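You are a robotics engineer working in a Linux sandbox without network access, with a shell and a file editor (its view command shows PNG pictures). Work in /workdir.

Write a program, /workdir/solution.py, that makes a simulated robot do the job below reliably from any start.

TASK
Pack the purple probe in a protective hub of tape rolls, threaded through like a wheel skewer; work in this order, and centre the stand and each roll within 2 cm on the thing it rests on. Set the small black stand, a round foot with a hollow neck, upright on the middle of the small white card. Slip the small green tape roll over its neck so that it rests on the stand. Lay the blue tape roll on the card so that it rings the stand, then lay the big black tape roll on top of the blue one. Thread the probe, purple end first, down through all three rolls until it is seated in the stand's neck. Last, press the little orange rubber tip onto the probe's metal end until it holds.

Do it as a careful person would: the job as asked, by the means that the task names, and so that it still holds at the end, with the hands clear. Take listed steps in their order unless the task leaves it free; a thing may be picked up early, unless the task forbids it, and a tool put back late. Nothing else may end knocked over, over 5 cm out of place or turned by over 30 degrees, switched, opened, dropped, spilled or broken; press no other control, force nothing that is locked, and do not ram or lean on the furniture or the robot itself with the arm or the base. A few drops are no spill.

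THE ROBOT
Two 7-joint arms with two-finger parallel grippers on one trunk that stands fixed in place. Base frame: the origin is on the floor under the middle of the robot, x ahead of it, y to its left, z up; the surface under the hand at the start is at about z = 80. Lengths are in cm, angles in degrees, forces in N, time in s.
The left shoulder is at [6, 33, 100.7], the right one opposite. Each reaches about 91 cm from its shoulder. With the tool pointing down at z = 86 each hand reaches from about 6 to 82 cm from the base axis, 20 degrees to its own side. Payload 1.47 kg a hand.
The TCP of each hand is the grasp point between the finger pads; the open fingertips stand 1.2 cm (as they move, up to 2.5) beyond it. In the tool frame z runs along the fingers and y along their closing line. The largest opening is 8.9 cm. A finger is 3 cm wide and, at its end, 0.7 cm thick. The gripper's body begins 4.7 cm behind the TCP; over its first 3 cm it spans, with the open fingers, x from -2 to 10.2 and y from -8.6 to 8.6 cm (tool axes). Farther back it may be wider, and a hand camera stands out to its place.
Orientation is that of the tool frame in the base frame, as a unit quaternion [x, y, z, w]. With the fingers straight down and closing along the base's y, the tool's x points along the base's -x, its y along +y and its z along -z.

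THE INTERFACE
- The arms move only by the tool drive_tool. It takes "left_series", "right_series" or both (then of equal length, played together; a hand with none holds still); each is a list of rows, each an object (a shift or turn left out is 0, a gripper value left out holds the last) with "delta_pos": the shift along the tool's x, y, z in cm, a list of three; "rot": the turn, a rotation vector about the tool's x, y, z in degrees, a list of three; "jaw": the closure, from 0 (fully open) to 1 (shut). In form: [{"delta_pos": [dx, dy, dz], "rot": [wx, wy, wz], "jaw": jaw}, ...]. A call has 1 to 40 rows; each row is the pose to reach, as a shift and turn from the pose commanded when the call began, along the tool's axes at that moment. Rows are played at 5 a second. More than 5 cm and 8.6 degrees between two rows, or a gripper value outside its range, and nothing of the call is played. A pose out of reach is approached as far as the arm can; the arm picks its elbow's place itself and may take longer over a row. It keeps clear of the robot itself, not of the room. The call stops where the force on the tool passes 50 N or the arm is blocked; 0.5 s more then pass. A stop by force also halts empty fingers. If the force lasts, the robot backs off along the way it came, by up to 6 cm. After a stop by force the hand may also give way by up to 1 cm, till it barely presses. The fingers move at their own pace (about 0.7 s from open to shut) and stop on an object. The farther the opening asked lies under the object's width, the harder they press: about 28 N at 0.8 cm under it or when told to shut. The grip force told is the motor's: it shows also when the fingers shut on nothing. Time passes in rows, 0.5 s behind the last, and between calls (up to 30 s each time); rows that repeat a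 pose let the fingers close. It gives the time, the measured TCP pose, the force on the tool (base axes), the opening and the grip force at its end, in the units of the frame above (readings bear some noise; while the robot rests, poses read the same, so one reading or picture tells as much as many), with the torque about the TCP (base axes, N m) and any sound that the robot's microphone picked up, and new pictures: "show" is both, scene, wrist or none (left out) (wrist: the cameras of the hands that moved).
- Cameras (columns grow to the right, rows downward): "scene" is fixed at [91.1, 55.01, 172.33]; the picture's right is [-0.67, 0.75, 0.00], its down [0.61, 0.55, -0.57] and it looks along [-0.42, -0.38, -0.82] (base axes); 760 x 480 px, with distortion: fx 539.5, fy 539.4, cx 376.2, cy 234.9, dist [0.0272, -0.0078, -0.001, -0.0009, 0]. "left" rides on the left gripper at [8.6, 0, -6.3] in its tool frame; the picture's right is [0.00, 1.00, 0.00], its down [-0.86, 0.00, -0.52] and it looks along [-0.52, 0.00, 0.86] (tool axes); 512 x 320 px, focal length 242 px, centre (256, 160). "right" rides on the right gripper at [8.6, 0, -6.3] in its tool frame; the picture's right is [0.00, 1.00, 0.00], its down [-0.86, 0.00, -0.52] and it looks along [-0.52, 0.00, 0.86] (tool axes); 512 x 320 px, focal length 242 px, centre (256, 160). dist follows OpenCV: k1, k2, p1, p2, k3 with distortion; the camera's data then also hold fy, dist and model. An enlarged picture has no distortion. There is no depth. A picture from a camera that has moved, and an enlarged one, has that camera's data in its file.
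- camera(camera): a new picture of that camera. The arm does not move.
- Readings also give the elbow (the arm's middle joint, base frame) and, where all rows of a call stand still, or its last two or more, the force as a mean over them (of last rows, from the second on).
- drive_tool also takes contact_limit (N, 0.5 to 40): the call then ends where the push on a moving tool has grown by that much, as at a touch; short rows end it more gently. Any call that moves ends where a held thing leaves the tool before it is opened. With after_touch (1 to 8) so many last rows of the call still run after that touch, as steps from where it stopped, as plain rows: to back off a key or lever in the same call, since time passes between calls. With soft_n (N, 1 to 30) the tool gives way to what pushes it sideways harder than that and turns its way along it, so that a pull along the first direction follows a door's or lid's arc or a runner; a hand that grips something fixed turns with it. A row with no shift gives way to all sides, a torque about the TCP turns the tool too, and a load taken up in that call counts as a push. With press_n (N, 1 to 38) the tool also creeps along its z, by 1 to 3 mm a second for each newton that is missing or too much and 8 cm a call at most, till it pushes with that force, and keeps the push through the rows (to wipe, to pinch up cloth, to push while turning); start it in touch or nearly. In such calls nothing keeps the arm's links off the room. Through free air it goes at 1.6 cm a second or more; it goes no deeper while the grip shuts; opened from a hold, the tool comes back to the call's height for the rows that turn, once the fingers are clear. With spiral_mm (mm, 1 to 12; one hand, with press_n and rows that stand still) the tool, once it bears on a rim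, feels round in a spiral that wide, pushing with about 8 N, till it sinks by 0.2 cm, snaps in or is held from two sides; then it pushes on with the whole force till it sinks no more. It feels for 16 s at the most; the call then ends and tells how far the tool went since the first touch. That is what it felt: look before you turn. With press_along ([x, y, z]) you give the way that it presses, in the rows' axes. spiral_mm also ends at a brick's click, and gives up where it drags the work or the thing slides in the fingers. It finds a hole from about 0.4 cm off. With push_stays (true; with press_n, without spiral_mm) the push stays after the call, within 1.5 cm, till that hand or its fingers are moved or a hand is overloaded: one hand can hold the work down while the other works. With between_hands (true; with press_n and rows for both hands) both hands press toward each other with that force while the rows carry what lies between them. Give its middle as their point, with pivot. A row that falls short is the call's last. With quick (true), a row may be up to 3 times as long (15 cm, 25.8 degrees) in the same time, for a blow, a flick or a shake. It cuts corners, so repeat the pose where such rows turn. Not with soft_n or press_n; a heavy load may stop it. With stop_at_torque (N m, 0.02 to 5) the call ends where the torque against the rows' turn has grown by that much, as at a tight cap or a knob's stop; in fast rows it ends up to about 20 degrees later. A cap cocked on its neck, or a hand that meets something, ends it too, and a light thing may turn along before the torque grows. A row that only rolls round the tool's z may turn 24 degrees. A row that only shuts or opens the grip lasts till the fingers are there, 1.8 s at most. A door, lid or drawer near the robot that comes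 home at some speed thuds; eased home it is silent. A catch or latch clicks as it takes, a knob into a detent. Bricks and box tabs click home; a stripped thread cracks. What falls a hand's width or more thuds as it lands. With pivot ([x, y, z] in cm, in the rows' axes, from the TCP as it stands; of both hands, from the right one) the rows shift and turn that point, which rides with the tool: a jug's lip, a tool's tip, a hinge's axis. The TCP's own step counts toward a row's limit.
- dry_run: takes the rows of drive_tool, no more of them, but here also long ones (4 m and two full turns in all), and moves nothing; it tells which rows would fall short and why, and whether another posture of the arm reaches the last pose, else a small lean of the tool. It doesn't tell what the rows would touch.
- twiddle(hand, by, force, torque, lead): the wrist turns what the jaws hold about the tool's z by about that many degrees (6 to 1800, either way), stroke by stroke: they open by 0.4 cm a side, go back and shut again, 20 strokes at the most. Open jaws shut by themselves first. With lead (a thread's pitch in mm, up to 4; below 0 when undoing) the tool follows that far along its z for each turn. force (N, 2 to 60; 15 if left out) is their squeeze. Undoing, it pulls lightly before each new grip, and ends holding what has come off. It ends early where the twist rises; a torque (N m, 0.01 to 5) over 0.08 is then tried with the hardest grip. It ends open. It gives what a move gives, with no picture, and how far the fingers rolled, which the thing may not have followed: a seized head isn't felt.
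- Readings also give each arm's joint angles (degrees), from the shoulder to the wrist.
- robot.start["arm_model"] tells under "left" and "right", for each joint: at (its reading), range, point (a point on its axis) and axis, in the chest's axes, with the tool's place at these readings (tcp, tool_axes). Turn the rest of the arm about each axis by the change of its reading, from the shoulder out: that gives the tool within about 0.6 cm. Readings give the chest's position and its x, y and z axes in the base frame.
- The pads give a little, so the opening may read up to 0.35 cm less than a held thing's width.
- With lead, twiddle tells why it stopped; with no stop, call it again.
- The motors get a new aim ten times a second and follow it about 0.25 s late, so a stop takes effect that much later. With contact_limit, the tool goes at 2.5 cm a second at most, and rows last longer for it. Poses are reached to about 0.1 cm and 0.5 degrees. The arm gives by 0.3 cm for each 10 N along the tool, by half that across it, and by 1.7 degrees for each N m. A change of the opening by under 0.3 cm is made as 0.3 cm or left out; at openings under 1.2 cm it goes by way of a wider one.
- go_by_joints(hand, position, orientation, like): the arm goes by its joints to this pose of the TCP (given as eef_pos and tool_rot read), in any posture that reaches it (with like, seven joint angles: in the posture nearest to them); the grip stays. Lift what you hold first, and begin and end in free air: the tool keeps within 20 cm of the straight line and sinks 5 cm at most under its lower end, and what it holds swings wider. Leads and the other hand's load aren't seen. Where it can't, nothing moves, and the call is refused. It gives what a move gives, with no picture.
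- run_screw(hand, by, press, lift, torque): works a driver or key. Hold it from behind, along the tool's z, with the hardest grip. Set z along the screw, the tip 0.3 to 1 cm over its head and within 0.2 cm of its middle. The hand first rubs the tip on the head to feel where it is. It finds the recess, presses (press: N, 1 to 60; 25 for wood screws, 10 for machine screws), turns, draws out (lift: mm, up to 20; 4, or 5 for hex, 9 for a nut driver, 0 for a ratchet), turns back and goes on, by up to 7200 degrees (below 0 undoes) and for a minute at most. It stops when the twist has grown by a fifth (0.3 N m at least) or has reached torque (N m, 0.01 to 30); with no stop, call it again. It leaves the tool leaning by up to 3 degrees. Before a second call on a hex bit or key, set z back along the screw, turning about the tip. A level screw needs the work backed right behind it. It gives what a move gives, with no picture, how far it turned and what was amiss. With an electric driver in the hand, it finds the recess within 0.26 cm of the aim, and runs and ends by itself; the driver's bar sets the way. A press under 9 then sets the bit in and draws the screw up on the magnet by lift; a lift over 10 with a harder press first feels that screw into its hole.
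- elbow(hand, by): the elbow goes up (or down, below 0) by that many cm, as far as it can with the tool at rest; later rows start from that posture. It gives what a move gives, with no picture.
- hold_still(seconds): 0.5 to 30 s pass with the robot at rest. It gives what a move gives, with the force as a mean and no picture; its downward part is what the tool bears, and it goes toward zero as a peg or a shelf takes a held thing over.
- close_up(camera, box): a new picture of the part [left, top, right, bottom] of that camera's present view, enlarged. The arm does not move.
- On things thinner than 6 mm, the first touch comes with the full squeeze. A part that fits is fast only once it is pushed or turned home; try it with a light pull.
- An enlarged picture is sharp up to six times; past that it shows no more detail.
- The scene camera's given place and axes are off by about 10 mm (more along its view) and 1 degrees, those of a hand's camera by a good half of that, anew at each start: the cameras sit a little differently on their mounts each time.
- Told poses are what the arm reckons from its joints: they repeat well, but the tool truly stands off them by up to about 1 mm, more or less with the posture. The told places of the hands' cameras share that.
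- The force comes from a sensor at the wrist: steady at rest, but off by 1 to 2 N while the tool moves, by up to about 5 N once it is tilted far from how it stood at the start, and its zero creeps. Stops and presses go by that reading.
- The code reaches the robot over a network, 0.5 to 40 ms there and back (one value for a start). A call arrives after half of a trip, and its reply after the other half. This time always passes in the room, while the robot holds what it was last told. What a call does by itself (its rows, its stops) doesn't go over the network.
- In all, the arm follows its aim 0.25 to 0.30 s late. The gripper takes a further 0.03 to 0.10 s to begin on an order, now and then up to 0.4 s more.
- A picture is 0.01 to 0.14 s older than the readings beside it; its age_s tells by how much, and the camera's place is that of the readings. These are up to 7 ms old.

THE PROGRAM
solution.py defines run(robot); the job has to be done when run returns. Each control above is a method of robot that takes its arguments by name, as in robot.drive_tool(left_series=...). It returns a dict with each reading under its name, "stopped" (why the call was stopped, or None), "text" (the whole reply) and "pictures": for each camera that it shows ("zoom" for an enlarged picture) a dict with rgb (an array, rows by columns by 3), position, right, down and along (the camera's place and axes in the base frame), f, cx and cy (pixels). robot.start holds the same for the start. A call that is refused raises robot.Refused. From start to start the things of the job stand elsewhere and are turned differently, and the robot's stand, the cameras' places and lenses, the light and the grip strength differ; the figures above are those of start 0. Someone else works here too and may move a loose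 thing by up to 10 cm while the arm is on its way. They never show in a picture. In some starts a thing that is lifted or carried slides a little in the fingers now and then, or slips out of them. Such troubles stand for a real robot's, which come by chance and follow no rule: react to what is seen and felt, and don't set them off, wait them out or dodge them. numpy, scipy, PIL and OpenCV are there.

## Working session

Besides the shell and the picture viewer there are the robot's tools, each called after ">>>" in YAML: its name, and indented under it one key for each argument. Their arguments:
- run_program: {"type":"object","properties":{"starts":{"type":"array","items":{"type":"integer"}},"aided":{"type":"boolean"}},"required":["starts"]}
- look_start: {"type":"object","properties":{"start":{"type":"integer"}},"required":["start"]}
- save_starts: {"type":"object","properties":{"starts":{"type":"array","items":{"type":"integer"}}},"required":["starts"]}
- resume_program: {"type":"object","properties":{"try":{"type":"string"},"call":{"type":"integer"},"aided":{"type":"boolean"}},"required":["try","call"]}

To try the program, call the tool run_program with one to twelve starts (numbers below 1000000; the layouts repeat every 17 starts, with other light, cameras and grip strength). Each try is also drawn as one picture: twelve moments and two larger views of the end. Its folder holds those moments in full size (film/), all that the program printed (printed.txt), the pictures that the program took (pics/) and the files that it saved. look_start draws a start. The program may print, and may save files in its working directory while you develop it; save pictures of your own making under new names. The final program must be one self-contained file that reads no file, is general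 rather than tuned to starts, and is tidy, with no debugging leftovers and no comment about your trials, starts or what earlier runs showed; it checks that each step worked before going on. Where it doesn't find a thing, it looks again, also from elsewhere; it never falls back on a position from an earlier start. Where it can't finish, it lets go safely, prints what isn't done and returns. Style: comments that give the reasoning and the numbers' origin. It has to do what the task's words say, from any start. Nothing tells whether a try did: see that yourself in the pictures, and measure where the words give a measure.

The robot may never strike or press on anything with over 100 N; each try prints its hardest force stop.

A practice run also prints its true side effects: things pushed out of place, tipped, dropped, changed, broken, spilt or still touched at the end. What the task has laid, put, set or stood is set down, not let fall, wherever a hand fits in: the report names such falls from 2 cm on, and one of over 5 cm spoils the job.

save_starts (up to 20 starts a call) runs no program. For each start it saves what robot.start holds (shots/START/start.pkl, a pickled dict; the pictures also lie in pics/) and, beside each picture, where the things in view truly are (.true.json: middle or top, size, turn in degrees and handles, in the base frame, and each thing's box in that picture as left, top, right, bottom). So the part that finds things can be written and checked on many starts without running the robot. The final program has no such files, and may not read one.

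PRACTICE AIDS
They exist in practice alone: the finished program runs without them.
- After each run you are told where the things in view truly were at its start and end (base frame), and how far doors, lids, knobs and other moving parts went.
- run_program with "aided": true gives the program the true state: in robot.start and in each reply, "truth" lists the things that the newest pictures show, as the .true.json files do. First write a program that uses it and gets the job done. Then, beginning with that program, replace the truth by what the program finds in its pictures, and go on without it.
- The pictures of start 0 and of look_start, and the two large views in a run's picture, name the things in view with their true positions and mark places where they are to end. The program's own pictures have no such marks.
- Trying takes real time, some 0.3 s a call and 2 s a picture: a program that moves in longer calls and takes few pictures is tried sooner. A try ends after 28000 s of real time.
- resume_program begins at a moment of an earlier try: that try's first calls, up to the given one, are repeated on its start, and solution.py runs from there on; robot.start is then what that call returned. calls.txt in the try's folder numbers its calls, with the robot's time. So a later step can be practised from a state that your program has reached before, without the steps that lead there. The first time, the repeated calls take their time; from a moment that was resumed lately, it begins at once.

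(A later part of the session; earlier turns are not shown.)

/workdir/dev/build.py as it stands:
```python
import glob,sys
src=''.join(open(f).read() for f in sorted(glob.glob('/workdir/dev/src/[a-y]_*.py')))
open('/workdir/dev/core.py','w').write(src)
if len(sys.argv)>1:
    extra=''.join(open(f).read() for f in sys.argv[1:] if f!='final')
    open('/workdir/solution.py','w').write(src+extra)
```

```bash
cd /workdir; cat dev/src/g_job.py
```

```text
# ---------------------------------------------------------------------------- handling

TOUCH = 3.0  # a push that is felt for sure: the reading is off by 1 to 2 N while the tool moves


def holding(in_hand, base, yaw):
    """The tool pose that stands a thing, which sits so in the hand, upright on that point."""
    R = attitude(yaw) @ swing(in_hand.axis, -UP)
    return Pose(base - R @ in_hand.p, R)


class Handler(Cell):
    """Taking things, watching them in the fingers, and letting them go."""

    def __init__(self, robot):
        super().__init__(robot)
        self.bad_grasps = []  # the arm and the tool pose of each grasp that has failed

    def grasps(self, thing, grip, opening):
        """Tool poses in which the thing can be held, with what each costs beyond reach and room.

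        It is held in the middle of the pads, or as far toward their lowest corner as it takes to
        keep the fingers 0.15 cm over the bench, or over whatever else the thing lies on.
        """
        pose, reach = thing.pose, finger_reach(grip.width)
        spot, lowest = pose.along(grip.height), pose.to_world(thing.points)[:, 2].min()
        floor = 0.15 + (lowest if lowest > self.table + 0.5 else self.table)
        for yaw, tilt, side in product(np.arange(0, 360, 7.5), grip.tilts, {grip.offset, -grip.offset}):
            R = swing(UP, pose.axis) @ attitude(heading(pose.axis) + yaw, tilt)
            if angle(R[:, 2], -UP) < 70:
                corner = np.array([np.clip(-15 * R[2, 0], -1.5, 1.5), 0, 1.15])
                headroom = spot[2] - R[2, 1] * side - abs(R[2, 1]) * (opening / 2 + 0.7) - floor
                inset = max(1 + headroom / (R @ corner)[2], 0)
                if inset < 0.82:
                    tool = Pose(spot - R @ ([0, side, reach - 1.15] + inset * corner), R)
                    yield tool, abs(tilt - grip.tilts[0]) / 60 + 4 * inset ** 2

    def failures(self, arm, tool):
        """How often this arm has failed with a grasp like this one."""
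        return sum(other is arm and norm(tool.p - bad.p) < 1.5 and norm(rotvec(tool.R.T @ bad.R)) < 25
                   for other, bad in self.bad_grasps)

    def cheapest(self, options, skip=()):
        """The best of (arm, tool poses, skin, cost, result) by reach, room and turn of the hand."""
        rated = []
        for arm, poses, skin, cost, result in options:
            cost += norm(rotvec(arm.pose.R.T @ poses[0].R)) / 400
            room = min(self.room(pose.to_world(skin), skip) for pose in poses)
            if room > 0.15 and cost < np.inf and poses[0].to_world(skin)[:, 2].min() > self.table - 0.05:
                rated.append((cost + 3 * max(1 - room / 2.5, 0) ** 2, arm, poses, result))
        best = np.inf, None
        for cost, arm, poses, result in sorted(rated, key=lambda option: option[0]):
            if cost < best[0]:
                cost += max(arm.strain(arm.posture(pose)) for pose in poses)
                best = min(best, (cost, result), key=lambda option: option[0])
        if best[1] is None:
            raise NoRoom("there is no room for the hand")
        return best[1]

    def plan_grasp(self, thing, goal):
        """Choose the arm and the grasp; given a goal, the arm has to stand the thing there too."""
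        options, at_goal = [], {}
        for rank, grip in enumerate(grip for grip in thing.grips if goal is None or not grip.makeshift):
            for opening, penalty in ((grip.opening, 0), (grip.width + 1.0, 1)):
                skin = hand_skin(opening)
                for arm, (tool, cost) in product(self.arms, self.grasps(thing, grip, opening)):
                    in_hand = tool.inverse @ thing.pose
                    kind = arm, grip, round(in_hand.axis[0], 2), round(in_hand.p[1], 1)
                    if kind not in at_goal:
                        at_goal[kind] = 0 if goal is None else min(
                            arm.strain(arm.posture(holding(in_hand, goal, yaw))) for yaw in range(0, 360, 45))
                    cost += 2.5 * rank + penalty + at_goal[kind] + norm(tool.p - arm.model_points[0]) / 40
                    cost += (0, 1, 3, np.inf)[min(self.failures(arm, tool), 3)]
                    poses = [tool, tool + -3 * tool.axis, tool + -9 * tool.axis]
                    options.append((arm, poses, skin, cost, (arm, tool, grip, opening)))
        return self.cheapest(options, skip=[thing])

    def pick(self, thing, goal=None):
        """Take the thing and lift it off; gives the arm that holds it."""
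        for _ in range(4):
            if not thing.pose:
                self.search(thing)
            arm, tool, grip, opening = self.plan_grasp(thing, goal)
            tool = self.close_in(arm, thing, tool, opening)
            if tool and self.grab(arm, thing, grip, tool):
                return arm
            self.back_off(arm)
        thing.lose()
        raise Setback(f"the {thing.name} could not be taken")

    def close_in(self, arm, thing, tool, opening):
        """Measure the thing from afar and again with the fingers just over it, since someone may
        move it meanwhile. Gives the grasp, mended by what was seen, or None if it no longer suits."""
        planned = thing.pose
        clearance = (planned.to_world(thing.points) @ -tool.axis).max() + tool.along(2.5) @ tool.axis
        if not self.visit(arm, tool + -(8 + thing.radius / 2) * tool.axis):
            self.bad_grasps.append((arm, tool))
            return None
        arm.jaw(opening)
        for back in (min(clearance + 0.8, 5), None):
            if not self.look(arm, thing):
                thing.lose()
                return None
            if norm(thing.middle() - thing.middle(planned)) > 1.5 or angle(thing.pose.axis, planned.axis) > 12:
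                return None
            mended = Pose(thing.pose.p, swing(planned.axis, thing.pose.axis) @ planned.R) @ planned.inverse @ tool
            if back:
                arm.line(mended + -back * tool.axis, contact_limit=5)
        return mended

    def grab(self, arm, thing, grip, tool):
        """The last of the way by feel, shut, and check by the opening that the thing is held."""
        opening = arm.width
        blocked = arm.feel(tool, 5) and norm(arm.pose.p - tool.p) > 0.4
        if not blocked:
            arm.jaw(0)
        if blocked or abs(arm.width - grip.width) > 0.4:
            arm.jaw(opening)
            self.bad_grasps.append((arm, tool))
            return False
        # Shutting has drawn the part between the pads to their middle, and square to them.
        seen = arm.pose.inverse @ thing.pose
        spot, axis = seen.along(grip.height), unit(seen.axis * [1, 0, 1])
        spot[1] = np.sign(spot[1]) * grip.offset
        arm.load, arm.grip = thing, grip
        arm.in_hand = Pose(spot - grip.height * axis, swing(seen.axis, axis) @ seen.R)
        arm.line(arm.pose + UP, step=0.5)
        return True

    def back_off(self, arm, distance=9.0):
        """Draw the empty fingers straight back till the camera overlooks what they left."""
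        here = arm.pose
        arm.line(here + -min(distance, max(self.table + 24 - here.p[2], 0) / -here.axis[2]) * here.axis)

    def look_in_hand(self, arm):
        """Measure how the load sits now, and tell whether it could be made out. It can only slide
        along the pads and turn between them; the 0.2 cm across them are the camera's own error."""
        thing, tool, expected = arm.load, arm.pose, arm.carried
        view = arm.snap(expected.to_world(thing.points))
        if thing is self.tip:  # the pads squash its sides, so only its two ends are true to shape
            view.blockers = [(Solid(boxes=finger_boxes(arm.width - 0.5)), tool)]
        slack = [0.4, 0.2, 0.4, 1.5, 5, 1.5]
        pose, share = fit(thing, expected, [view], slack, axes=tool.R)
        if share < 0.7:
            pads = Pose(tool.along(1.5), tool.R)
            for drop, turn in product((0, 0.8, 1.6), (0, -10, 10, -22, 22)):
                slid = Pose(pads.p - drop * UP, pads.R @ rot([0, turn, 0])) @ pads.inverse @ expected
                found = fit(thing, slid, [view], slack, axes=tool.R)
                pose, share = found if found[1] > share + 0.1 else (pose, share)
        if share > 0.45:
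            arm.in_hand = tool.inverse @ pose
        return share > 0.45

    def release(self, arm):
        """Open a little, so as to push nothing beside the fingers, and draw back."""
        thing, arm.load = arm.load, None
        thing.pose = arm.carried
        arm.jaw(arm.width + (0.7 if arm.grip.offset else 1.6))
        self.back_off(arm)

    def put_down(self, arm):
        """Set the load on a free spot nearby that both arms reach. The probe is laid down, and so is
        the tip if the hand holds it crosswise."""
        thing, skin, here = arm.load, self.skin(arm), arm.load.middle(arm.carried)
        axis = arm.in_hand.axis
        rest = swing(axis, -UP if thing.rings or angle(axis, -UP) < 40 else axis * [1, 1, 0])
        size = max(thing.radius, thing.height / 2)
        spots = [spot for spot in self.knob + FREE_SPOTS
                 if self.room(spot[None] + UP) > size + 4 and norm(spot - self.card.pose.p) > size + 13]

        def cost(spot):
            stretch = max(norm((spot - each.model_points[0])[:2]) for each in self.arms)
            crowding = 14 - self.room(spot[None] + UP)  # a leaning hand takes up about 12 cm
            return norm(spot - here) / 20 + max(stretch - 60, 0) / 4 + max(crowding, 0) / 4

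        options = []
        for spot, yaw in product(sorted(spots, key=cost)[:12], range(0, 360, 30)):
            R = attitude(yaw) @ rest
            tool = Pose(spot - R @ thing.middle(arm.in_hand), R)
            tool += (self.table - tool.to_world(skin)[:, 2].min()) * UP
            options.append((arm, [tool, tool + 6 * UP], skin, cost(spot), tool))
        tool = self.cheapest(options)
        self.travel(arm, tool + 3.5 * UP)
        arm.feel(tool + -1.5 * UP, TOUCH)
        self.release(arm)
        thing.lose()

    def set_aside(self, thing, spare=()):
        """Move the thing to a free spot. If no hand gets at it, its tallest neighbour goes first."""
        try:
            arm = self.pick(thing)
        except NoRoom:
            neighbours = [other for other in (self.green, self.blue, self.black, self.probe)
                          if other.pose and other not in (thing, *spare)
                          and norm((other.middle() - thing.middle())[:2]) < 14]
            if not neighbours:
                raise Stuck(f"no hand gets at the {thing.name}") from None
            neighbour = max(neighbours, key=lambda other: other.top()[2])
            self.set_aside(neighbour, (thing, *spare))
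            self.search(neighbour)
            thing.lose()
            return self.set_aside(thing, (neighbour, *spare))
        # The probe may droop when it is held by an end, so it first goes well over the hub.
        if thing is self.probe and arm.pose.p[2] > self.table + 6:
            arm.line(arm.pose + 9 * UP)
        self.put_down(arm)


# ---------------------------------------------------------------------------- the job

WELL = 0.8  # height of the floor of the stand's neck
SPIGOT = 1.0  # how far the probe's end goes into the rubber tip
ROUNDS = 24  # six steps, and three more attempts for each


class Step:
    """A thing to be put on its support's axis, with its base `seat` over the support's base.

    It comes in `lift` higher, may be let go `gap` over its seat, and is in place within `off_centre`
    and `tilt`.
    """

    def __init__(self, words, thing, support, seat, lift, gap, off_centre, tilt):
        self.words, self.thing, self.support = words, thing, support
        self.seat, self.lift, self.gap, self.off_centre, self.tilt = seat, lift, gap, off_centre, tilt

    def base(self, lift=0.0):
        """The support's top is the part that is seen best, and the one that has to be met."""
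        return np.r_[self.support.top()[:2], self.support.pose.p[2] + self.seat + lift]

    def done(self):
        if not (self.thing.pose and self.support.pose):
            return False
        miss = self.thing.pose.p - self.base()
        return norm(miss[:2]) < self.off_centre and abs(miss[2]) < 0.5 and angle(self.thing.pose.axis, UP) < self.tilt


class Job(Handler):
    """The steps of the job, and the loop that takes up the first one that isn't done."""

    def __init__(self, robot):
        super().__init__(robot)
        card, stand, green, blue, black, probe, tip = self.things
        self.steps = [
            # The stand is black like the fingers, so a slide in them shows only as an early touch.
            Step("set the stand on the card", stand, card, 0.1, 3.0, 1.3, 1.2, 4),
            # Its core meets the foot's cone 1.3 cm up. It comes in 1 cm over the neck.
            Step("slip the green roll over its neck", green, stand, 1.3, 5.2, 0.6, 0.9, 8),
            # No finger fits between the two rolls: the inner one lands on the green roll while the
            # blue one still has 1.5 cm to go. Lying flat, it is at most 1.1 cm off centre.
            Step("lay the blue roll round the stand", blue, stand, 0.0, 6.5, 1.9, 1.4, 4),
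            Step("lay the black roll on the blue one", black, blue, blue.height, 4.0, 0.4, 1.2, 4),
            # It comes in 1 cm over the black roll, and may lean 5 degrees in the neck.
            Step("seat the probe in the neck", probe, stand, WELL, 7.5, 0.7, 0.9, 8),
            Step("press the rubber tip onto the probe", tip, probe, probe.height - SPIGOT, 3.2, 0, 0.9, 15),
        ]

    # -- placing

    def plan_yaw(self, arm, step):
        """The hand's yaw for the step. Its fingers may come as near to the hub as the step needs."""
        skin = hand_skin(arm.width + 1)
        options = [(arm, [holding(arm.in_hand, step.base(up), yaw) for up in (0, step.lift + 1)], skin, 0, [yaw])
                   for yaw in range(0, 360, 15)]
        return self.cheapest(options, skip=self.things[:self.things.index(step.thing)])[0]

    def inspect_support(self, arm, support, hover):
        """Stop near the hover pose, where the load is over the bench but doesn't hide the support, and
        measure that. Tells whether it was found, from there or from higher up."""
        skin = self.skin(arm)
        level = rot([0, 0, yaw_and_lean(hover.R)[0]])
        shifts = product((0, 3, 6, -3, -6), (0, 3, -3, 6, -6, 9, -9), (0, 3, 6))
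        rated = []
        for pose in (hover + level @ shift for shift in sorted(shifts, key=norm)):
            camera = arm.camera(pose)
            places = trace(camera, support.pose.to_world(support.outlines[0].points), 24)[0]
            share = camera.shows(places, support, support.pose).mean()
            if (self.room(pose.to_world(skin)) > 0.7 and arm.strain(arm.posture(pose)) < np.inf
                    and self.on_bench(arm.load.middle(pose @ arm.in_hand), inset=5)):
                rated.append((share, pose))
                if share > 0.9:
                    break
        self.travel(arm, max(rated, key=lambda option: option[0])[1] if rated else hover)
        if self.look(arm, support):
            return True
        self.travel(arm, hover + 10 * UP)
        return self.look(arm, support)

    def hover(self, arm, step, yaw):
        """Bring the load upright over its seat, however it sits in the fingers by now."""
        base = step.base(step.lift)
        for _ in range(4):
            self.travel(arm, holding(arm.in_hand, base, yaw))
            if arm.load is not self.stand and not self.look_in_hand(arm):
                raise Setback(f"the {arm.load.name} is not to be made out in the fingers")
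            if norm(arm.carried.p - base) < 0.8 and angle(arm.carried.axis, UP) < 4:
                return
        raise Setback(f"the {arm.load.name} keeps shifting in the fingers")

    def set_down(self, arm, step):
        """Lower the load onto its seat by feel; let go only if it touches down where it should.

        The tightest fit leaves 0.2 cm. After two goes at the measured place, six more go round it.
        """
        earlier = self.steps[:self.steps.index(step)]
        for shift in [0 * X] * 2 + fan((90, 6)):
            planned, yaw = step.support.pose, self.plan_yaw(arm, step)
            found = self.inspect_support(arm, step.support, holding(arm.in_hand, step.base(step.lift), yaw))
            if not (found and all(other.done() for other in earlier)):
                # The whole hub is in doubt then; a card that lies under it can't be looked for.
                self.put_down(arm)
                for thing in [other.thing for other in earlier] or [self.card]:
                    thing.lose()
                raise Setback(f"the {step.support.name} is not where it was")
            if norm(step.support.pose.p - planned.p) > 1.5:
                continue
            self.hover(arm, step, yaw)
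            over = holding(arm.in_hand, step.base(step.lift) + 0.3 * shift, yaw)
            arm.line(over)
            if arm.feel(over + -(step.lift + 1.2) * UP, TOUCH) and arm.carried.p[2] < step.base(step.gap)[2]:
                self.release(arm)
                step.thing.pose = Pose([*step.thing.pose.p[:2], step.base()[2]])
                return
            arm.line(over)
        raise Setback(f"the {step.thing.name} does not go down onto the {step.support.name}")

    def nudge(self, step):
        """Push a roll that has caught on the stand's foot to the middle, with the fingers' edge."""
        thing, skin = step.thing, hand_skin(0)
        miss = (thing.middle() - step.base()) * [1, 1, 0]
        fingertips = step.base(0.5 + finger_reach(0)) + (thing.radius + 1.5) * unit(miss)
        options = []
        for arm, turn in product(self.arms, (0, 180)):
            end = Pose(fingertips, attitude(heading(miss) + turn))
            start = end + miss + unit(miss)
            options.append((arm, [start, start + 8 * UP, end], skin, 0, (arm, start, end)))
        arm, start, end = self.cheapest(options, skip=[thing])
        self.travel(arm, start + 8 * UP)
        arm.jaw(0)
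        if not arm.feel(start, TOUCH):
            arm.feel(end, 5)
        arm.line(start)
        self.back_off(arm)
        arm.jaw(OPEN)
        thing.lose()

    # -- pressing the tip on

    def sight_probe(self, arm, heights, slack):
        """Measure the seated probe, which stands upright on its flat foot, with its end at the one
        of these heights that suits the picture best. Tells whether it could be made out."""
        probe = self.probe
        view = arm.snap(probe.pose.to_world(probe.points[probe.points[:, 2] > BARREL - 2]))
        seeds = [Pose([*probe.pose.p[:2], z - probe.height]) for z in heights]
        pose, share = max((fit(probe, seed, [view], [slack, slack, 0.02, 0.3, 0.3, 0.1], reach)
                           for seed, reach in product(seeds, (0.6, 1.2))), key=lambda found: found[1])
        if share > SEEN:
            probe.pose = pose
        return share > SEEN

    def start_tip(self, arm, step):
        """Line the held tip up over the probe's end, and push it on.

        Its mouth takes the end from 0.1 cm off, under 8 to 13 N. Both are measured from one place,
        so that the camera's errors cancel, but a picture is unsure of the tip's distance by as much.
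        A landing on the rim settles that. After four goes at the measured place, six go round it.
        """
        probe, yaw = self.probe, self.plan_yaw(arm, step)
        end = self.table + self.card.height + WELL + probe.height
        self.hover(arm, step, yaw)
        for shift in [0 * X] * 4 + fan((90, 6)):
            if not self.sight_probe(arm, [end], 0.7):
                self.put_down(arm)
                probe.lose()
                raise Setback("the probe's end is not to be made out")
            arm.line_up(arm.pose + (probe.top() + 0.5 * UP + 0.12 * shift - arm.carried.p))
            touched = not arm.line(arm.pose + -3.5 * UP, step=0.15, contact_limit=14)
            self.look_in_hand(arm)
            sunk, sight = end - arm.carried.p[2], arm.carried.p - arm.camera(arm.pose).pose.p
            if touched and sunk > SPIGOT / 2:
                return
            if touched:
                arm.in_hand = arm.pose.inverse @ (arm.carried + sight * sunk / sight[2])
            arm.line(arm.pose + (end + 0.5 - arm.carried.p[2]) * UP)
            # The stubby tip's tilt is seen only to some 3 degrees, so less is not acted on.
            if angle(arm.carried.axis, UP) > 5:
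                self.hover(arm, step, yaw)
        raise Setback("the rubber tip does not go onto the probe")

    def tip_holds(self, arm):
        """Try the tip with a light pull: if it holds, the probe comes up with it."""
        pressed = arm.pose
        self.sight_probe(arm, [self.probe.top()[2]], 0.3)
        seated = self.probe.pose
        arm.line(pressed + 0.5 * UP, step=0.25)
        self.sight_probe(arm, self.probe.top()[2] + np.array([0, arm.pose.p[2] - pressed.p[2]]), 0.06)
        lifted, self.probe.pose = self.probe.pose, seated
        arm.feel(pressed + -0.3 * UP, TOUCH)
        return lifted.p[2] > seated.p[2] + 0.2

    def press_on(self, arm, step):
        """Push the tip home, harder each time till it holds."""
        self.start_tip(arm, step)
        for force in (16, 20, 25):
            arm.line(arm.pose + -2.5 * UP, step=0.15, contact_limit=force)
            if self.tip_holds(arm):
                return self.release(arm)
        self.release(arm)
        self.tip.lose()
        raise Stuck("the rubber tip sits on the probe but was not seen to hold")

    # -- the whole

    def next_step(self):
        """The first step that isn't done. What was lost is looked for, from the outside of the hub
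        inward, since the outer parts hide the inner ones."""
        for thing in self.things[::-1]:
            if not thing.pose:
                self.search(thing)
        return next((step for step in self.steps if not step.done()), None)

    def do(self, step):
        """Take the thing to its seat, and look at it there."""
        later = [other.thing for other in self.steps[self.steps.index(step) + 1:-1] if other.done()]
        if later:
            return self.set_aside(max(later, key=lambda thing: thing.top()[2]))
        try:
            arm = self.pick(step.thing, step.base(step.lift + 1))
        except NoRoom:
            if step.thing is self.blue and norm((self.blue.middle() - step.base())[:2]) < 1.5:
                return self.nudge(step)
            return self.set_aside(step.thing)
        (self.press_on if step.thing is self.tip else self.set_down)(arm, step)
        if not self.confirm(arm, step.thing, step.thing.pose):
            step.thing.lose()

    def work(self):
        self.survey()
        for _ in range(ROUNDS):
            try:
                for arm in self.arms:
                    if arm.load:
                        self.put_down(arm)
                step = self.next_step()
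                if step is None:
                    return
                self.do(step)
                print(f"{step.words}: {'done' if step.done() else 'not yet'}")
            except (Setback, self.robot.Refused) as setback:
                print(f"{setback}; trying again")
        raise Stuck("too many attempts came to nothing")

    def let_go(self):
        """Set down whatever is still held, if need be straight under the hand, and take the hands away."""
        for arm in self.arms:
            with suppress(Setback, self.robot.Refused):
                if arm.load:
                    self.put_down(arm)
            with suppress(Setback, self.robot.Refused):
                if arm.load:
                    arm.feel(arm.pose + (self.table - arm.pose.p[2]) * UP, TOUCH)
                    self.release(arm)
            with suppress(Setback, self.robot.Refused):
                self.park(arm)


def run(robot):
    job = Job(robot)
    try:
        job.work()
    except (Stuck, Setback, robot.Refused) as reason:
        print(f"Stopped: {reason}.")
    finally:
        job.let_go()
        undone = [step.words for step in job.steps if not step.done()]
        print(f"Not done: {'; '.join(undone)}." if undone else "All steps are done.")
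```

View /workdir/runs/048_start165/film.png

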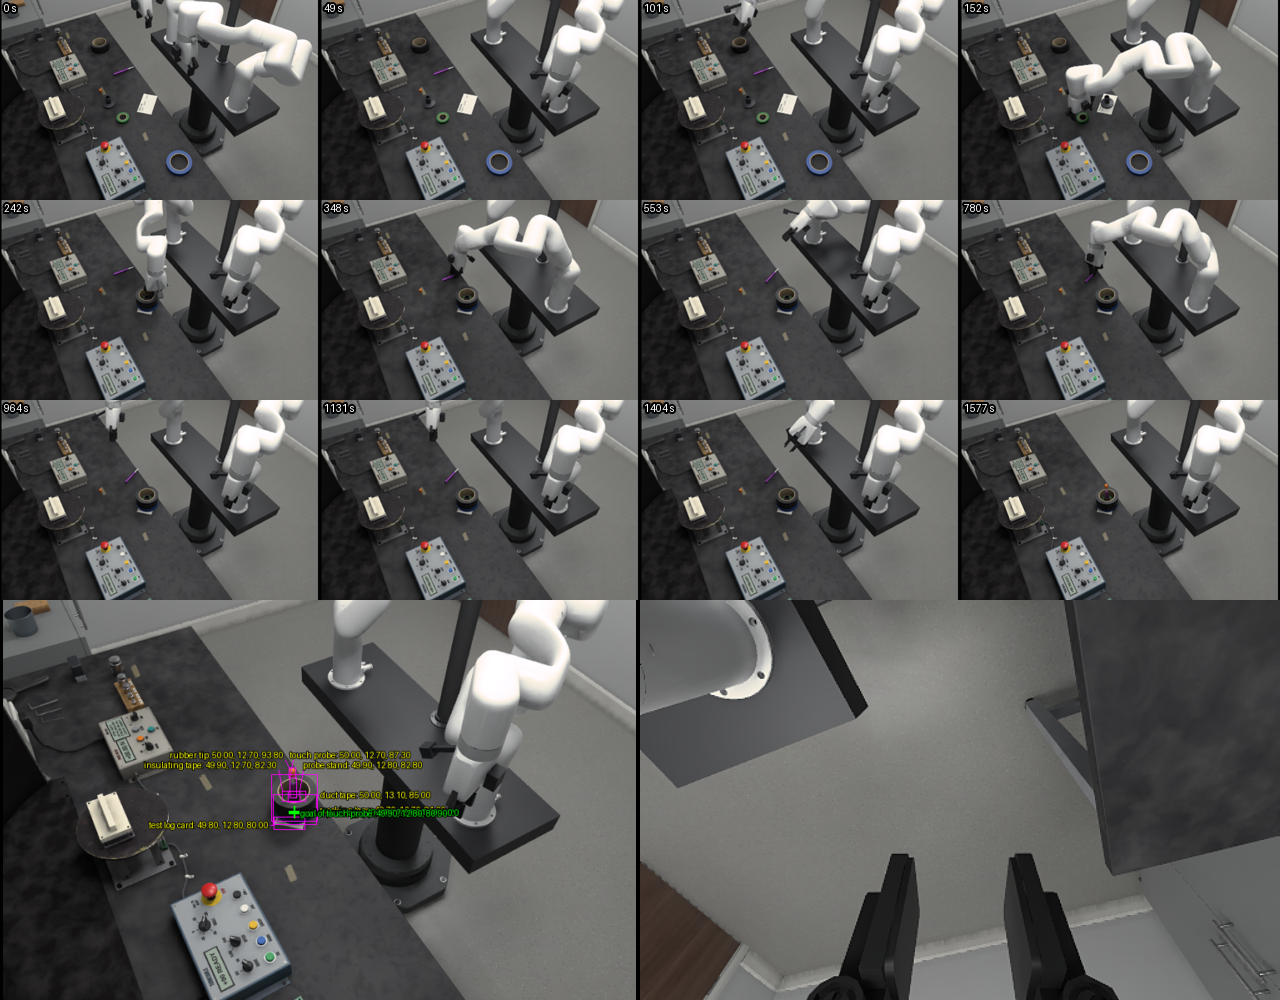

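```bash
cd /workdir; sed -n 1,5p runs/048_start165/calls.txt | cut -c1-250; awk 'NR>=215 && NR<=300' runs/048_start165/calls.txt | cut -c1-230; cat dev/hook.py; cat dev/lg.sh
```

```text
1 0.1 s camera
2 0.1 s camera
3 2.6 s go_by_joints
4 9.0 s drive_tool
5 9.0 s camera
215 433.6 s drive_tool
216 435.2 s drive_tool
217 439.4 s drive_tool
218 440.5 s go_by_joints
219 442.4 s go_by_joints
220 443.5 s go_by_joints
221 445.4 s go_by_joints
222 452.3 s drive_tool
223 456.2 s drive_tool
224 457.3 s drive_tool
225 459.5 s drive_tool
226 461.6 s drive_tool
227 463.7 s go_by_joints
228 468.1 s drive_tool
229 468.1 s camera
230 469.5 s drive_tool
231 469.5 s camera
232 469.5 s close_up
233 471.9 s drive_tool
234 471.9 s camera
235 471.9 s close_up
236 474.3 s drive_tool
237 474.3 s camera
238 474.3 s close_up
239 477.2 s go_by_joints
240 478.4 s drive_tool
241 478.4 s camera
242 478.4 s close_up
243 480.8 s drive_tool
244 480.8 s camera
245 480.8 s close_up
246 497.5 s drive_tool
247 501.0 s go_by_joints
248 507.2 s drive_tool
249 508.3 s drive_tool
250 508.3 s close_up
251 511.8 s drive_tool
252 511.8 s close_up
253 515.7 s drive_tool
254 517.1 s drive_tool
255 518.6 s drive_tool
256 523.0 s drive_tool
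257 524.2 s go_by_joints
258 525.3 s go_by_joints
259 526.4 s go_by_joints
260 527.5 s go_by_joints
261 533.7 s drive_tool
262 537.4 s drive_tool
263 538.5 s drive_tool
264 540.8 s drive_tool
265 543.0 s drive_tool
266 545.2 s go_by_joints
267 549.6 s drive_tool
268 549.6 s camera
269 551.0 s drive_tool
270 551.0 s camera
271 551.0 s close_up
272 553.4 s drive_tool
273 553.4 s camera
274 553.4 s close_up
275 555.8 s drive_tool
276 555.9 s camera
277 555.9 s close_up
278 558.7 s go_by_joints
279 559.9 s drive_tool
280 559.9 s camera
281 559.9 s close_up
282 562.3 s drive_tool
283 562.3 s camera
284 562.3 s close_up
285 578.9 s drive_tool
286 582.4 s go_by_joints
287 588.6 s drive_tool
288 589.7 s drive_tool
289 589.7 s close_up
290 593.2 s drive_tool
291 593.2 s close_up
292 597.1 s drive_tool
293 598.5 s drive_tool
294 600.0 s drive_tool
295 606.1 s drive_tool
296 611.6 s drive_tool
297 615.4 s drive_tool
298 616.5 s drive_tool
299 618.7 s drive_tool
300 620.8 s drive_tool


# ======================= development hook (not part of the final program)
import pickle as _pickle, time as _time
_NAMES=dict(zip(['card','stand','green roll','blue roll','black roll','probe','rubber tip'],['test log card','probe stand','insulating tape','masking tape','duct tape','touch probe','rubber tip']))
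_S=dict(T={},n=0,job=None,fits=[],calls=0)
_log=open('log.txt','w')
def _p(*a): print('%6.1f'%(_S['job'].reply['time_s'] if _S['job'] else 0),'c%d'%_S['calls'],*a,file=_log,flush=True)
np.set_printoptions(suppress=True,precision=2,linewidth=200)
class _Robot:
    def __init__(s,r): s.r=r; s.start=r.start; s.Refused=r.Refused
    def __getattr__(s,k):
        f=getattr(s.r,k)
        def g(**kw):
            try: r=f(**kw)
            except s.Refused as e: _p('REFUSED',k,{a:np.round(b,2).tolist() if a!='hand' and 'series' not in a else '' for a,b in kw.items()},e); raise
            _S['calls']+=1
            for t in r.get('truth') or []: _S['T'][t['name']]=t
            if k in('drive_tool','go_by_joints','elbow'):
                h=kw.get('hand') or [x for x in kw if x.endswith('series')][0][:-7]; rows=kw.get(h+'_series',[])
                print('%6.1f'%r['time_s'],'c%d'%_S['calls'],'    mv',h[0],len(rows),' '.join('%s=%s'%(k[:7],v) for k,v in kw.items() if k in('contact_limit','press_n','spiral_mm')),np.array(r[h+'_eef_pos']),'w',r[h+'_width'],'F',np.array(r[h+'_force']).round(1),'J',np.array(r[h+'_joint angles']).round().astype(int),(r['stopped'] or '')[:100].replace('the force on the tool changed by as much as was asked','TOUCH'),file=_log,flush=True)
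            return r
        return g
_snap=Arm.snap
def _snap2(s,points=None):
    v=_snap(s,points); _S['n']+=1; v.n=_S['n']; v.T=dict(_S['T']); v.tool=s.pose
    d=dict(rgb=np.clip(v.rgb/s.gains+.5,0,255).astype(np.uint8),gains=s.gains,pose=(v.pose.p,v.pose.R),f=v.focal,c=v.centre+.5,tool=(s.pose.p,s.pose.R),width=s.width,T=v.T,arm=s.name,
           blockers=[(b.boxes,b.tubes,p.p,p.R) for b,p in v.blockers])
    _pickle.dump(d,open('v%03d.pkl'%v.n,'wb')); return v
Arm.snap=_snap2
_fit=fit
def fit(thing,seed,views,slack,reach=0.6,axes=np.eye(3)):
    import sys
    pose,q=_fit(thing,seed,views,slack,reach,axes); who=sys._getframe(1).f_code.co_name
    k=1
    while who in('<genexpr>','<listcomp>'): k+=1; who=sys._getframe(k).f_code.co_name
    v=views[-1]; t=v.T.get(_NAMES[thing.name]); m=thing.middle(pose)
    _S['fits'].append(dict(n=v.n,ns=[w.n for w in views],name=thing.name,who=who,seed=(seed.p,seed.R),pose=(pose.p,pose.R),q=q,slack=list(slack),axes=axes))
    if who not in('card_edges','spot','<lambda>','sorted','agreement') and not (who=='examine' and reach>1) and not (who in('look_in_hand','confirm') and q<0.6 and v.n==_S.get('lastn')):
        _S['lastn']=v.n
        _p('  fit v%d'%v.n,who,thing.name,'q %.2f'%q,m,'tilt %.1f'%angle(pose.axis,UP),'moved',m-thing.middle(seed),('ERR %s ttilt %s'%(m-t['centre'],t.get('tilt'))) if t else '')
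    return pose,q
_agree=agreement
def agreement(thing,pose,views):
    q=_agree(thing,pose,views); _p('      agree %.2f'%q); return q
def _trace(cls,name):
    f=getattr(cls,name)
    def g(s,*a,**k):
        _p('>',name,*[getattr(x,'name','') for x in a]); t=_time.process_time()
        try: r=f(s,*a,**k)
        except Exception as e: _p('<',name,'RAISED',repr(e)); raise
        if name in('calibrate',): _p('   mount',a[0].mount.p,rotvec(a[0].mount.R),'table %.2f'%s.table)
        if name=='plan_grasp': _p('   grasp',r[0].name,r[1].p,np.array(yaw_and_lean(r[1].R)[0]),yaw_and_lean(r[1].R)[1],r[2].height,r[3],'cpu %.1f'%(_time.process_time()-t))
        if name=='find_fixtures' and s.fixtures: _p('   knob',s.fixtures[0][1].p)
        if name in('examine','plan_yaw','grab','tip_holds'): _p('   ->',r)
        return r
    setattr(cls,name,g)
for _n in 'calibrate search examine find_fixtures plan_grasp pick grab plan_yaw inspect_support release set_down put_down set_aside press_on tip_holds'.split(): _trace(Job,_n)
def _P(p): return None if p is None else (p.p,p.R)
def _dump(s):
    d=dict(table=s.table,knob=s.fixtures[0][1].p if s.fixtures else None,things=[_P(t.pose) for t in s.things],
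           arms=[(_P(a.mount),a.load.name if a.load else None,_P(a.in_hand),a.load.grips.index(a.grip) if a.load else 0) for a in s.arms],reply={k:v for k,v in s.reply.items() if k!='pictures'})
    _pickle.dump(d,open('state_c%03d.pkl'%_S['calls'],'wb'))
def _dumping(name):
    f=getattr(Job,name)
    def g(s,*a,**k): _dump(s); return f(s,*a,**k)
    setattr(Job,name,g)
for _n in 'pick set_down press_on'.split(): _dumping(_n)
def resumed(robot,run,call):
    class R: pass
    r=_Robot(robot); r.start=_pickle.load(open('/workdir/runs/%s/start.pkl'%run,'rb')); _pickle.dump(r.start,open('start.pkl','wb'))
    job=Job(r); d=_pickle.load(open('/workdir/runs/%s/state_c%03d.pkl'%(run,call),'rb')); Q=lambda t: None if t is None else Pose(*t)
    job.reply=d['reply']; job.table=d['table']; job.knob=d['knob']; job.fixtures=[(so,po+d['knob']) for so,po in FIXTURES]; _S['calls']=call
    for t,p in zip(job.things,d['things']): t.pose=Q(p)
    for a,(m,l,g,k) in zip(job.arms,d['arms']): a.mount,a.in_hand,a.load=Q(m),Q(g),{t.name:t for t in job.things}.get(l); a.grip=a.load.grips[k] if a.load else None
    return job
_init=Job.__init__
def _init2(s,r): _init(s,r); _S['job']=s
Job.__init__=_init2
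_run=run
def run(robot):
    _pickle.dump(robot.start,open('start.pkl','wb'))
    try: _run(_Robot(robot))
    finally: _pickle.dump(_S['fits'],open('fits.pkl','wb')); _log.close()
#!/bin/bash
# lg.sh run from-pattern count [m|j]
awk "/$2/{f=1} f" /workdir/runs/$1/log.txt | grep -v "> park" | { [ -n "$4" ] && cat || grep -v "    mv"; } | { [ "$4" = j ] && cat || sed 's/ J \[[^]]*\]//'; } | sed 's/  */ /g; s/\[ /[/g; s/ \]/]/g; s/stopped in row//; s/(.* hand)://; s/; the commanded.*//; s/^ *[0-9.]* c/c/; s/ fit v/ v/; s/ moved \[[^]]*\]//' | cut -c1-150 | head -${3:-40}
```

```bash
cd /workdir; cp solution.py dev/final_cfae.py; cd dev; python3 build.py hook.py; cd ..; md5sum solution.py
```

```text
2297356b95acc86b41fa3d70f2fe5424  solution.py
```

>>> run_program:
  starts: [165]

```text
start 165: the program ran to its end; ended at 1383 s after 714 calls; force stops 0; side effects: none; picture: runs/049_start165/film.png
truly, at the start (base frame, cm): probe stand middle [67.3, 3.0, 82.7], turned -66.0 degrees; test log card middle [49.8, 12.8, 80.0], turned -133.0 degrees; insulating tape middle [65.0, 15.6, 80.9], turned -104.0 degrees; masking tape middle [53.7, 50.0, 81.2], turned 68.0 degrees; duct tape middle [54.4, -41.6, 82.4], turned -105.0 degrees; touch probe middle [50.6, -15.0, 80.8], turned -90.0 degrees; probe stand well top [67.3, 3.0, 80.8], turned -66.0 degrees; rubber tip middle [68.0, -7.0, 81.1], turned -90.0 degrees
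truly, at the end (base frame, cm): probe stand middle [49.9, 12.8, 82.8], turned -69.0 degrees; test log card middle [49.8, 12.8, 80.0], turned -133.0 degrees; insulating tape middle [50.0, 12.8, 82.3], turned -104.0 degrees; masking tape middle [49.7, 12.8, 81.3], turned 67.0 degrees; duct tape middle [50.0, 13.0, 85.0], turned -101.0 degrees; touch probe middle [49.8, 12.7, 87.3], turned 43.0 degrees; probe stand well top [49.9, 12.8, 80.9], turned -69.0 degrees; rubber tip middle [49.8, 12.7, 93.8], turned -87.0 degrees
truly, parts that move: plus jog button slides from 0 (shut) to 4 (open) mm: -0 at the start, -0 to -0 on the way, -0 at the end; stop knob slides from 0 (shut) to 8 (open) mm: 0 at the start, 0 to 0 on the way, 0 at the end; minus jog button slides from 0 (shut) to 4 (open) mm: -0 at the start, -0 to -0 on the way, -0 at the end; sweep button slides from 0 (shut) to 4 (open) mm: -0 at the start, -0 to -0 on the way, -0 at the end; home button slides from 0 (shut) to 4 (open) mm: -0 at the start, -0 to -0 on the way, -0 at the end; angle dial turns from -120 (shut) to 120 (open) degrees: 120 at the start, 120 to 120 on the way, 120 at the end; speed dial turns from -40 (shut) to 40 (open) degrees: 40 at the start, 40 to 40 on the way, 40 at the end; go button slides from 0 (shut) to 4 (open) mm: -0 at the start, -0 to -0 on the way, -0 at the end
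set the stand on the card: done
slip the green roll over its neck: done
lay the blue roll round the stand: done
lay the black roll on the blue one: done
the left arm finds no way; trying again
the left arm finds no way; trying again
the left arm finds no way; trying again
the left arm finds no way; trying again
the left arm finds no way; trying again
the left arm finds no way; trying again
the left arm finds no way; trying again
the left arm finds no way; trying again
the left arm finds no way; trying again
the left arm finds no way; trying again
the left arm finds no way; trying again
the left arm finds no way; trying again
the left arm finds no way; trying again
seat the probe in the neck: done
press the rubber tip onto the probe: done
All steps are done.
```

```bash
cd /workdir; grep -n "plan_grasp" runs/049_start165/log.txt | head -20; awk '/> pick probe/{f=1} f' runs/049_start165/log.txt | sed 's/  */ /g' | cut -c1-260 | head -90
```

```text
70:  92.7 c53 > plan_grasp stand 
101: 132.9 c70 > plan_grasp green roll 
132: 162.2 c87 > plan_grasp blue roll 
163: 195.6 c104 > plan_grasp black roll 
196: 234.2 c123 > plan_grasp probe 
253: 302.3 c162 > plan_grasp probe 
310: 384.0 c201 > plan_grasp probe 
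367: 466.0 c240 > plan_grasp probe 
424: 548.7 c279 > plan_grasp probe 
481: 628.5 c318 > plan_grasp probe 
538: 708.9 c357 > plan_grasp probe 
595: 787.8 c396 > plan_grasp probe 
652: 868.1 c435 > plan_grasp probe 
709: 951.2 c474 > plan_grasp probe 
766:1033.0 c513 > plan_grasp probe 
823:1113.3 c552 > plan_grasp probe 
880:1195.5 c591 > plan_grasp probe 
937:1276.9 c630 > plan_grasp probe 
976:1332.9 c649 > plan_grasp rubber tip 
 234.2 c123 > pick probe 
 234.2 c123 > plan_grasp probe 
 234.2 c123 grasp left [ 49.34 -14.91 82.99] -0.006001800651873168 [ 0. -18. -0.] 8.1 4.0 cpu 0.1
 236.5 c124 mv r 6 [ 45.37 14.13 105.98] w 2.84 F [0.3 0.3 0. ] J [ 31 34 34 59 -18 91 -16] 
 239.0 c125 mv r 0 [ 29.93 -47.98 108.03] w 2.84 F [-0.2 -0.2 0.1] J [ -30 -38 -1 132 -1 87 -101] 
 246.2 c126 mv l 29 [ 46.72 -14.89 91.04] w 2.72 F [0.1 0.1 0.1] J [ 17 35 47 93 -48 60 -99] 
 247.3 c127 mv l 2 [ 46.73 -14.89 91.05] w 4.0 F [0.1 0.2 0.3] J [ 17 35 47 93 -48 60 -99] 
 247.3 c128 fit v49 confirm probe q 0.98 [ 50.7 -15. 80.78] tilt 90.0 moved [-0.13 -0.09 -0.01] 
 247.3 c128 fit v49 confirm probe q 0.95 [ 51.17 -15.03 80.35] tilt 91.3 moved [ 0.35 -0.12 -0.44] 
 250.8 c129 mv l 6 contact=5 [ 48.26 -14.95 85.92] w 4.0 F [0.2 0.1 0.3] J [ 19 40 44 93 -52 55 -97] 
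 250.8 c130 fit v50 confirm probe q 0.98 [ 50.71 -15. 80.78] tilt 90.0 moved [ 0.01 -0. -0. ] 
 250.8 c130 fit v50 confirm probe q 0.97 [ 50.83 -15.01 80.7 ] tilt 90.3 moved [ 0.13 -0.01 -0.08] 
 250.8 c130 > grab left probe 
 254.8 c131 mv l 15 contact=5 [ 49.23 -15.03 82.94] w 4.0 F [-0.1 -0.5 0.2] J [ 20 44 41 91 -54 54 -96] 
 256.1 c132 mv l 2 [ 49.23 -15.03 82.94] w 1.6 F [ 0.1 -0.3 0.1] J [ 20 44 41 92 -54 54 -96] 
 257.6 c133 mv l 5 [ 49.21 -15.02 83.96] w 1.6 F [-0.1 0. -0.7] J [ 20 43 42 91 -53 54 -97] 
 257.6 c133 -> True
 257.6 c133 > set_down left 
 257.6 c133 > plan_yaw left 
 257.6 c133 -> 30
 257.6 c133 > inspect_support left stand 
 261.9 c134 mv l 11 [ 49.23 -14.95 105.94] w 1.6 F [-0.1 0.3 -0.5] J [ 22 33 48 70 -40 80 -112] 
 261.9 c134 REFUSED go_by_joints {'hand': '', 'position': [54.0, 22.21, 106.0], 'orientation': [-0.21, 0.78, -0.15, -0.57]} it found no way there; nothing moved
 262.9 c135 mv l 0 [ 54.31 -12.03 111.28] w 1.6 F [ 0.3 -0.6 -0.6] J [ 22 21 35 80 -40 64 -112] 
 264.8 c136 mv l 0 [ 58.33 -6.74 118.08] w 1.6 F [-0.1 -0.3 -0.4] J [ 21 9 24 90 -40 48 -112] 
 265.8 c137 mv l 0 [ 60.34 1. 125.8 ] w 1.6 F [-0.2 -0.4 -0.4] J [ 14 -3 19 100 -40 31 -112] 
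 266.9 c138 mv l 0 [ 59.56 10.63 133.53] w 1.6 F [ 0.2 -0.3 -0.2] J [ 22 -15 0 110 -40 15 -112] 
 266.9 c138 REFUSED go_by_joints {'hand': '', 'position': [54.0, 22.21, 106.0], 'orientation': [-0.21, 0.78, -0.15, -0.57]} it found no way there; nothing moved
 266.9 c138 REFUSED go_by_joints {'hand': '', 'position': [54.0, 22.21, 106.0], 'orientation': [-0.21, 0.78, -0.15, -0.57]} it found no way there; nothing moved
 266.9 c138 < inspect_support RAISED Setback('the left arm finds no way')
 266.9 c138 < set_down RAISED Setback('the left arm finds no way')
 266.9 c138 > put_down left
 273.6 c139 mv l 24 [46.85 -9.17 86.5 ] w 1.6 F [-0.2 -0.1 -0.7] J [ 36 22 15 110 -31 40 -109] 
 277.7 c140 mv l 23 contact=3.0 [46.8 -9.17 82.93] w 1.6 F [-0.1 -0.1 0.4] J [ 37 26 13 110 -33 37 -106] stopped in row 17 (left hand): TOUCH; the commanded 
 277.7 c140 > release left
 278.8 c141 mv l 2 [46.71 -9.12 82.95] w 3.2 F [0.2 0. 0.3] J [ 37 26 13 110 -33 37 -106] 
 281.1 c142 mv l 9 [43.96 -9.09 91.5 ] w 3.2 F [ 0. -0.2 0.4] J [ 36 15 18 111 -26 46 -110] 
 281.1 c142 > search probe
 283.3 c143 mv l 8 [ 43.91 -9.14 106.01] w 3.2 F [ 0.3 -0.3 0.1] J [ 35 9 20 96 -19 67 -119] 
 285.3 c144 mv l 0 [ 29.98 47.97 107.93] w 3.2 F [0. 0.1 0.3] J [ -31 -38 -1 132 0 87 -101] 
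 289.7 c145 mv r 19 [ 44.22 -9.13 108.19] w 2.84 F [ 0.2 -0.3 0.1] J [-40 -58 56 129 45 61 0] 
 289.7 c146 > examine probe 
 291.1 c147 mv r 4 [ 46.07 -9.06 106.22] w 2.84 F [-0.2 -0.2 0. ] J [-43 -56 60 129 46 57 -1] 
 293.5 c150 mv r 9 [ 36.29 -12.63 101.94] w 2.84 F [ 0.4 0.1 -0.4] J [-18 -93 65 159 61 50 41] 
 295.9 c153 mv r 9 [ 52.64 -18.06 104.69] w 2.84 F [-0.3 -0.1 -0.1] J [-68 -33 67 116 43 70 20] 
 298.8 c156 mv r 0 [ 57.16 -3.09 105.99] w 2.84 F [ 0.5 -0.1 -0.6] J [ 36 29 1 63 -14 92 32] 
 299.9 c157 mv r 3 [ 57.15 -3.05 104.72] w 2.84 F [-0.1 0. -0.3] J [ 35 28 1 67 -14 89 33] 
 302.3 c160 mv r 9 [ 40.48 1.39 101.92] w 2.84 F [ 0.4 -0.2 -0.6] J [ 56 1 10 119 -55 74 81] 
 302.3 c162 fit v61 examine probe q 0.74 [48.3 -9.06 80.67] tilt 89.9 moved [0. 0. 0.01] 
 302.3 c162 fit v61 examine probe q 0.74 [48.3 -9.07 80.67] tilt 89.9 moved [ 0. 0. -0.] 
 302.3 c162 fit v61 examine probe q 0.62 [49.14 -9.06 80.65] tilt 90.0 moved [-0.19 0. 0. ] 
 302.3 c162 fit v61 examine probe q 0.60 [51.82 -9.05 80.65] tilt 89.6 moved [-0.04 0. -0.02] 
 302.3 c162 agree 0.84
 302.3 c162 agree 0.84
 302.3 c162 agree 0.66
 302.3 c162 agree 0.68
 302.3 c162 -> True
 302.3 c162 > pick probe 
 302.3 c162 > plan_grasp probe 
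 302.3 c162 grasp left [46.81 -9.08 82.99] 0.34393667264419037 [ -0. -18. 0.] 8.1 4.0 cpu 0.2
 316.9 c163 mv r 4 [ 40.44 1.44 105.96] w 2.84 F [ 0.7 0.3 -1. ] J [ 56 -1 11 115 -53 78 77] 
 321.1 c164 mv r 0 [ 29.99 -48.03 108.02] w 2.84 F [ 0. -0.1 -0.4] J [ -30 -38 -1 131 -1 87 -102] 
 327.1 c165 mv l 27 [44.14 -9.13 91.06] w 3.2 F [-0.2 0. 0.2] J [ 8 22 50 110 -42 52 -101] 
 328.2 c166 mv l 2 [44.15 -9.12 91.06] w 4.0 F [ 0. -0.2 0.3] J [ 8 22 50 110 -42 52 -101] 
 328.2 c167 fit v62 confirm probe q 0.98 [48.33 -8.95 80.79] tilt 90.0 moved [ 0.03 0.12 -0. ] 
 328.2 c167 fit v62 confirm probe q 0.96 [48.68 -8.97 80.47] tilt 91.1 moved [ 0.38 0.1 -0.32] 
 331.7 c168 mv l 6 contact=5 [45.9 -8.96 85.93] w 4.0 F [ 0.3 -0.2 0.6] J [ 10 29 45 110 -48 47 -97] 
 331.7 c169 fit v63 confirm probe q 0.98 [48.29 -8.97 80.79] tilt 90.0 moved [-0.03 -0.02 0. ] 
 331.7 c169 fit v63 confirm probe q 0.99 [48.31 -8.97 80.79] tilt 90.1 moved [-0.02 -0.02 -0. ] 
 331.7 c169 > grab left probe 
 335.6 c170 mv l 15 contact=5 [46.8 -8.98 82.97] w 4.0 F [-0.4 -0.1 0.2] J [ 12 33 42 109 -52 45 -95] 
 336.9 c171 mv l 2 [46.8 -8.98 82.98] w 1.6 F [-0.2 0.2 0.4] J [ 12 33 42 109 -52 45 -94] 
 338.5 c172 mv l 5 [46.81 -9.02 83.99] w 1.6 F [-0.1 -0.2 -0.2] J [ 12 32 43 108 -51 46 -96] 
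 338.5 c172 -> True
 338.5 c172 > set_down left 
 338.5 c172 > plan_yaw left 
 338.5 c172 -> 30
 338.5 c172 > inspect_support left stand 
 342.5 c173 mv l 11 [ 46.72 -9.08 106.04] w 1.6 F [-0.1 0.1 -0.3] J [ 7 18 53 90 -31 71 -114] 
 342.5 c173 REFUSED go_by_joints {'hand': '', 'position': [54.03, 22.22, 106.0], 'orientation': [-0.21, 0.78, -0.15, -0.57]} it found no way there; nothing moved
 343.6 c174 mv l 0 [ 54.78 -3.63 109.97] w 1.6 F [-0.2 0. -0.8] J [ 7 9 39 95 -31 57 -114] 
 345.4 c175 mv l 0 [ 61.06 4.17 116.56] w 1.6 F [-0.1 -0.5 -0.5] J [ 0 2 34 100 -31 43 -114] 
 346.5 c176 mv l 0 [ 64.17 14.18 124.87] w 1.6 F [ 0.2 -0.2 -0.2] J [ 6 -7 14 105 -30 29 -115] 
 348.3 c177 mv l 0 [ 63.7 25.77 133.61] w 1.6 F [ 0.1 -0.4 -0.1] J [ 7 -15 0 110 -31 15 -114] 
 348.3 c177 REFUSED go_by_joints {'hand': '', 'position': [54.03, 22.22, 106.0], 'orientation': [-0.21, 0.78, -0.15, -0.57]} it found no way there; nothing moved
 348.3 c177 REFUSED go_by_joints {'hand': '', 'position': [54.03, 22.22, 106.0], 'orientation': [-0.21, 0.78, -0.15, -0.57]} it found no way there; nothing moved
 348.3 c177 < inspect_support RAISED Setback('the left arm finds no way')
 348.3 c177 < set_down RAISED Setback('the left arm finds no way')
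 348.3 c177 > put_down left
 355.6 c178 mv l 27 [46.66 -9.82 86.48] w 1.6 F [ 0.2 0.2 -0.4] J [ 28 31 29 98 -39 59 -75] 
```

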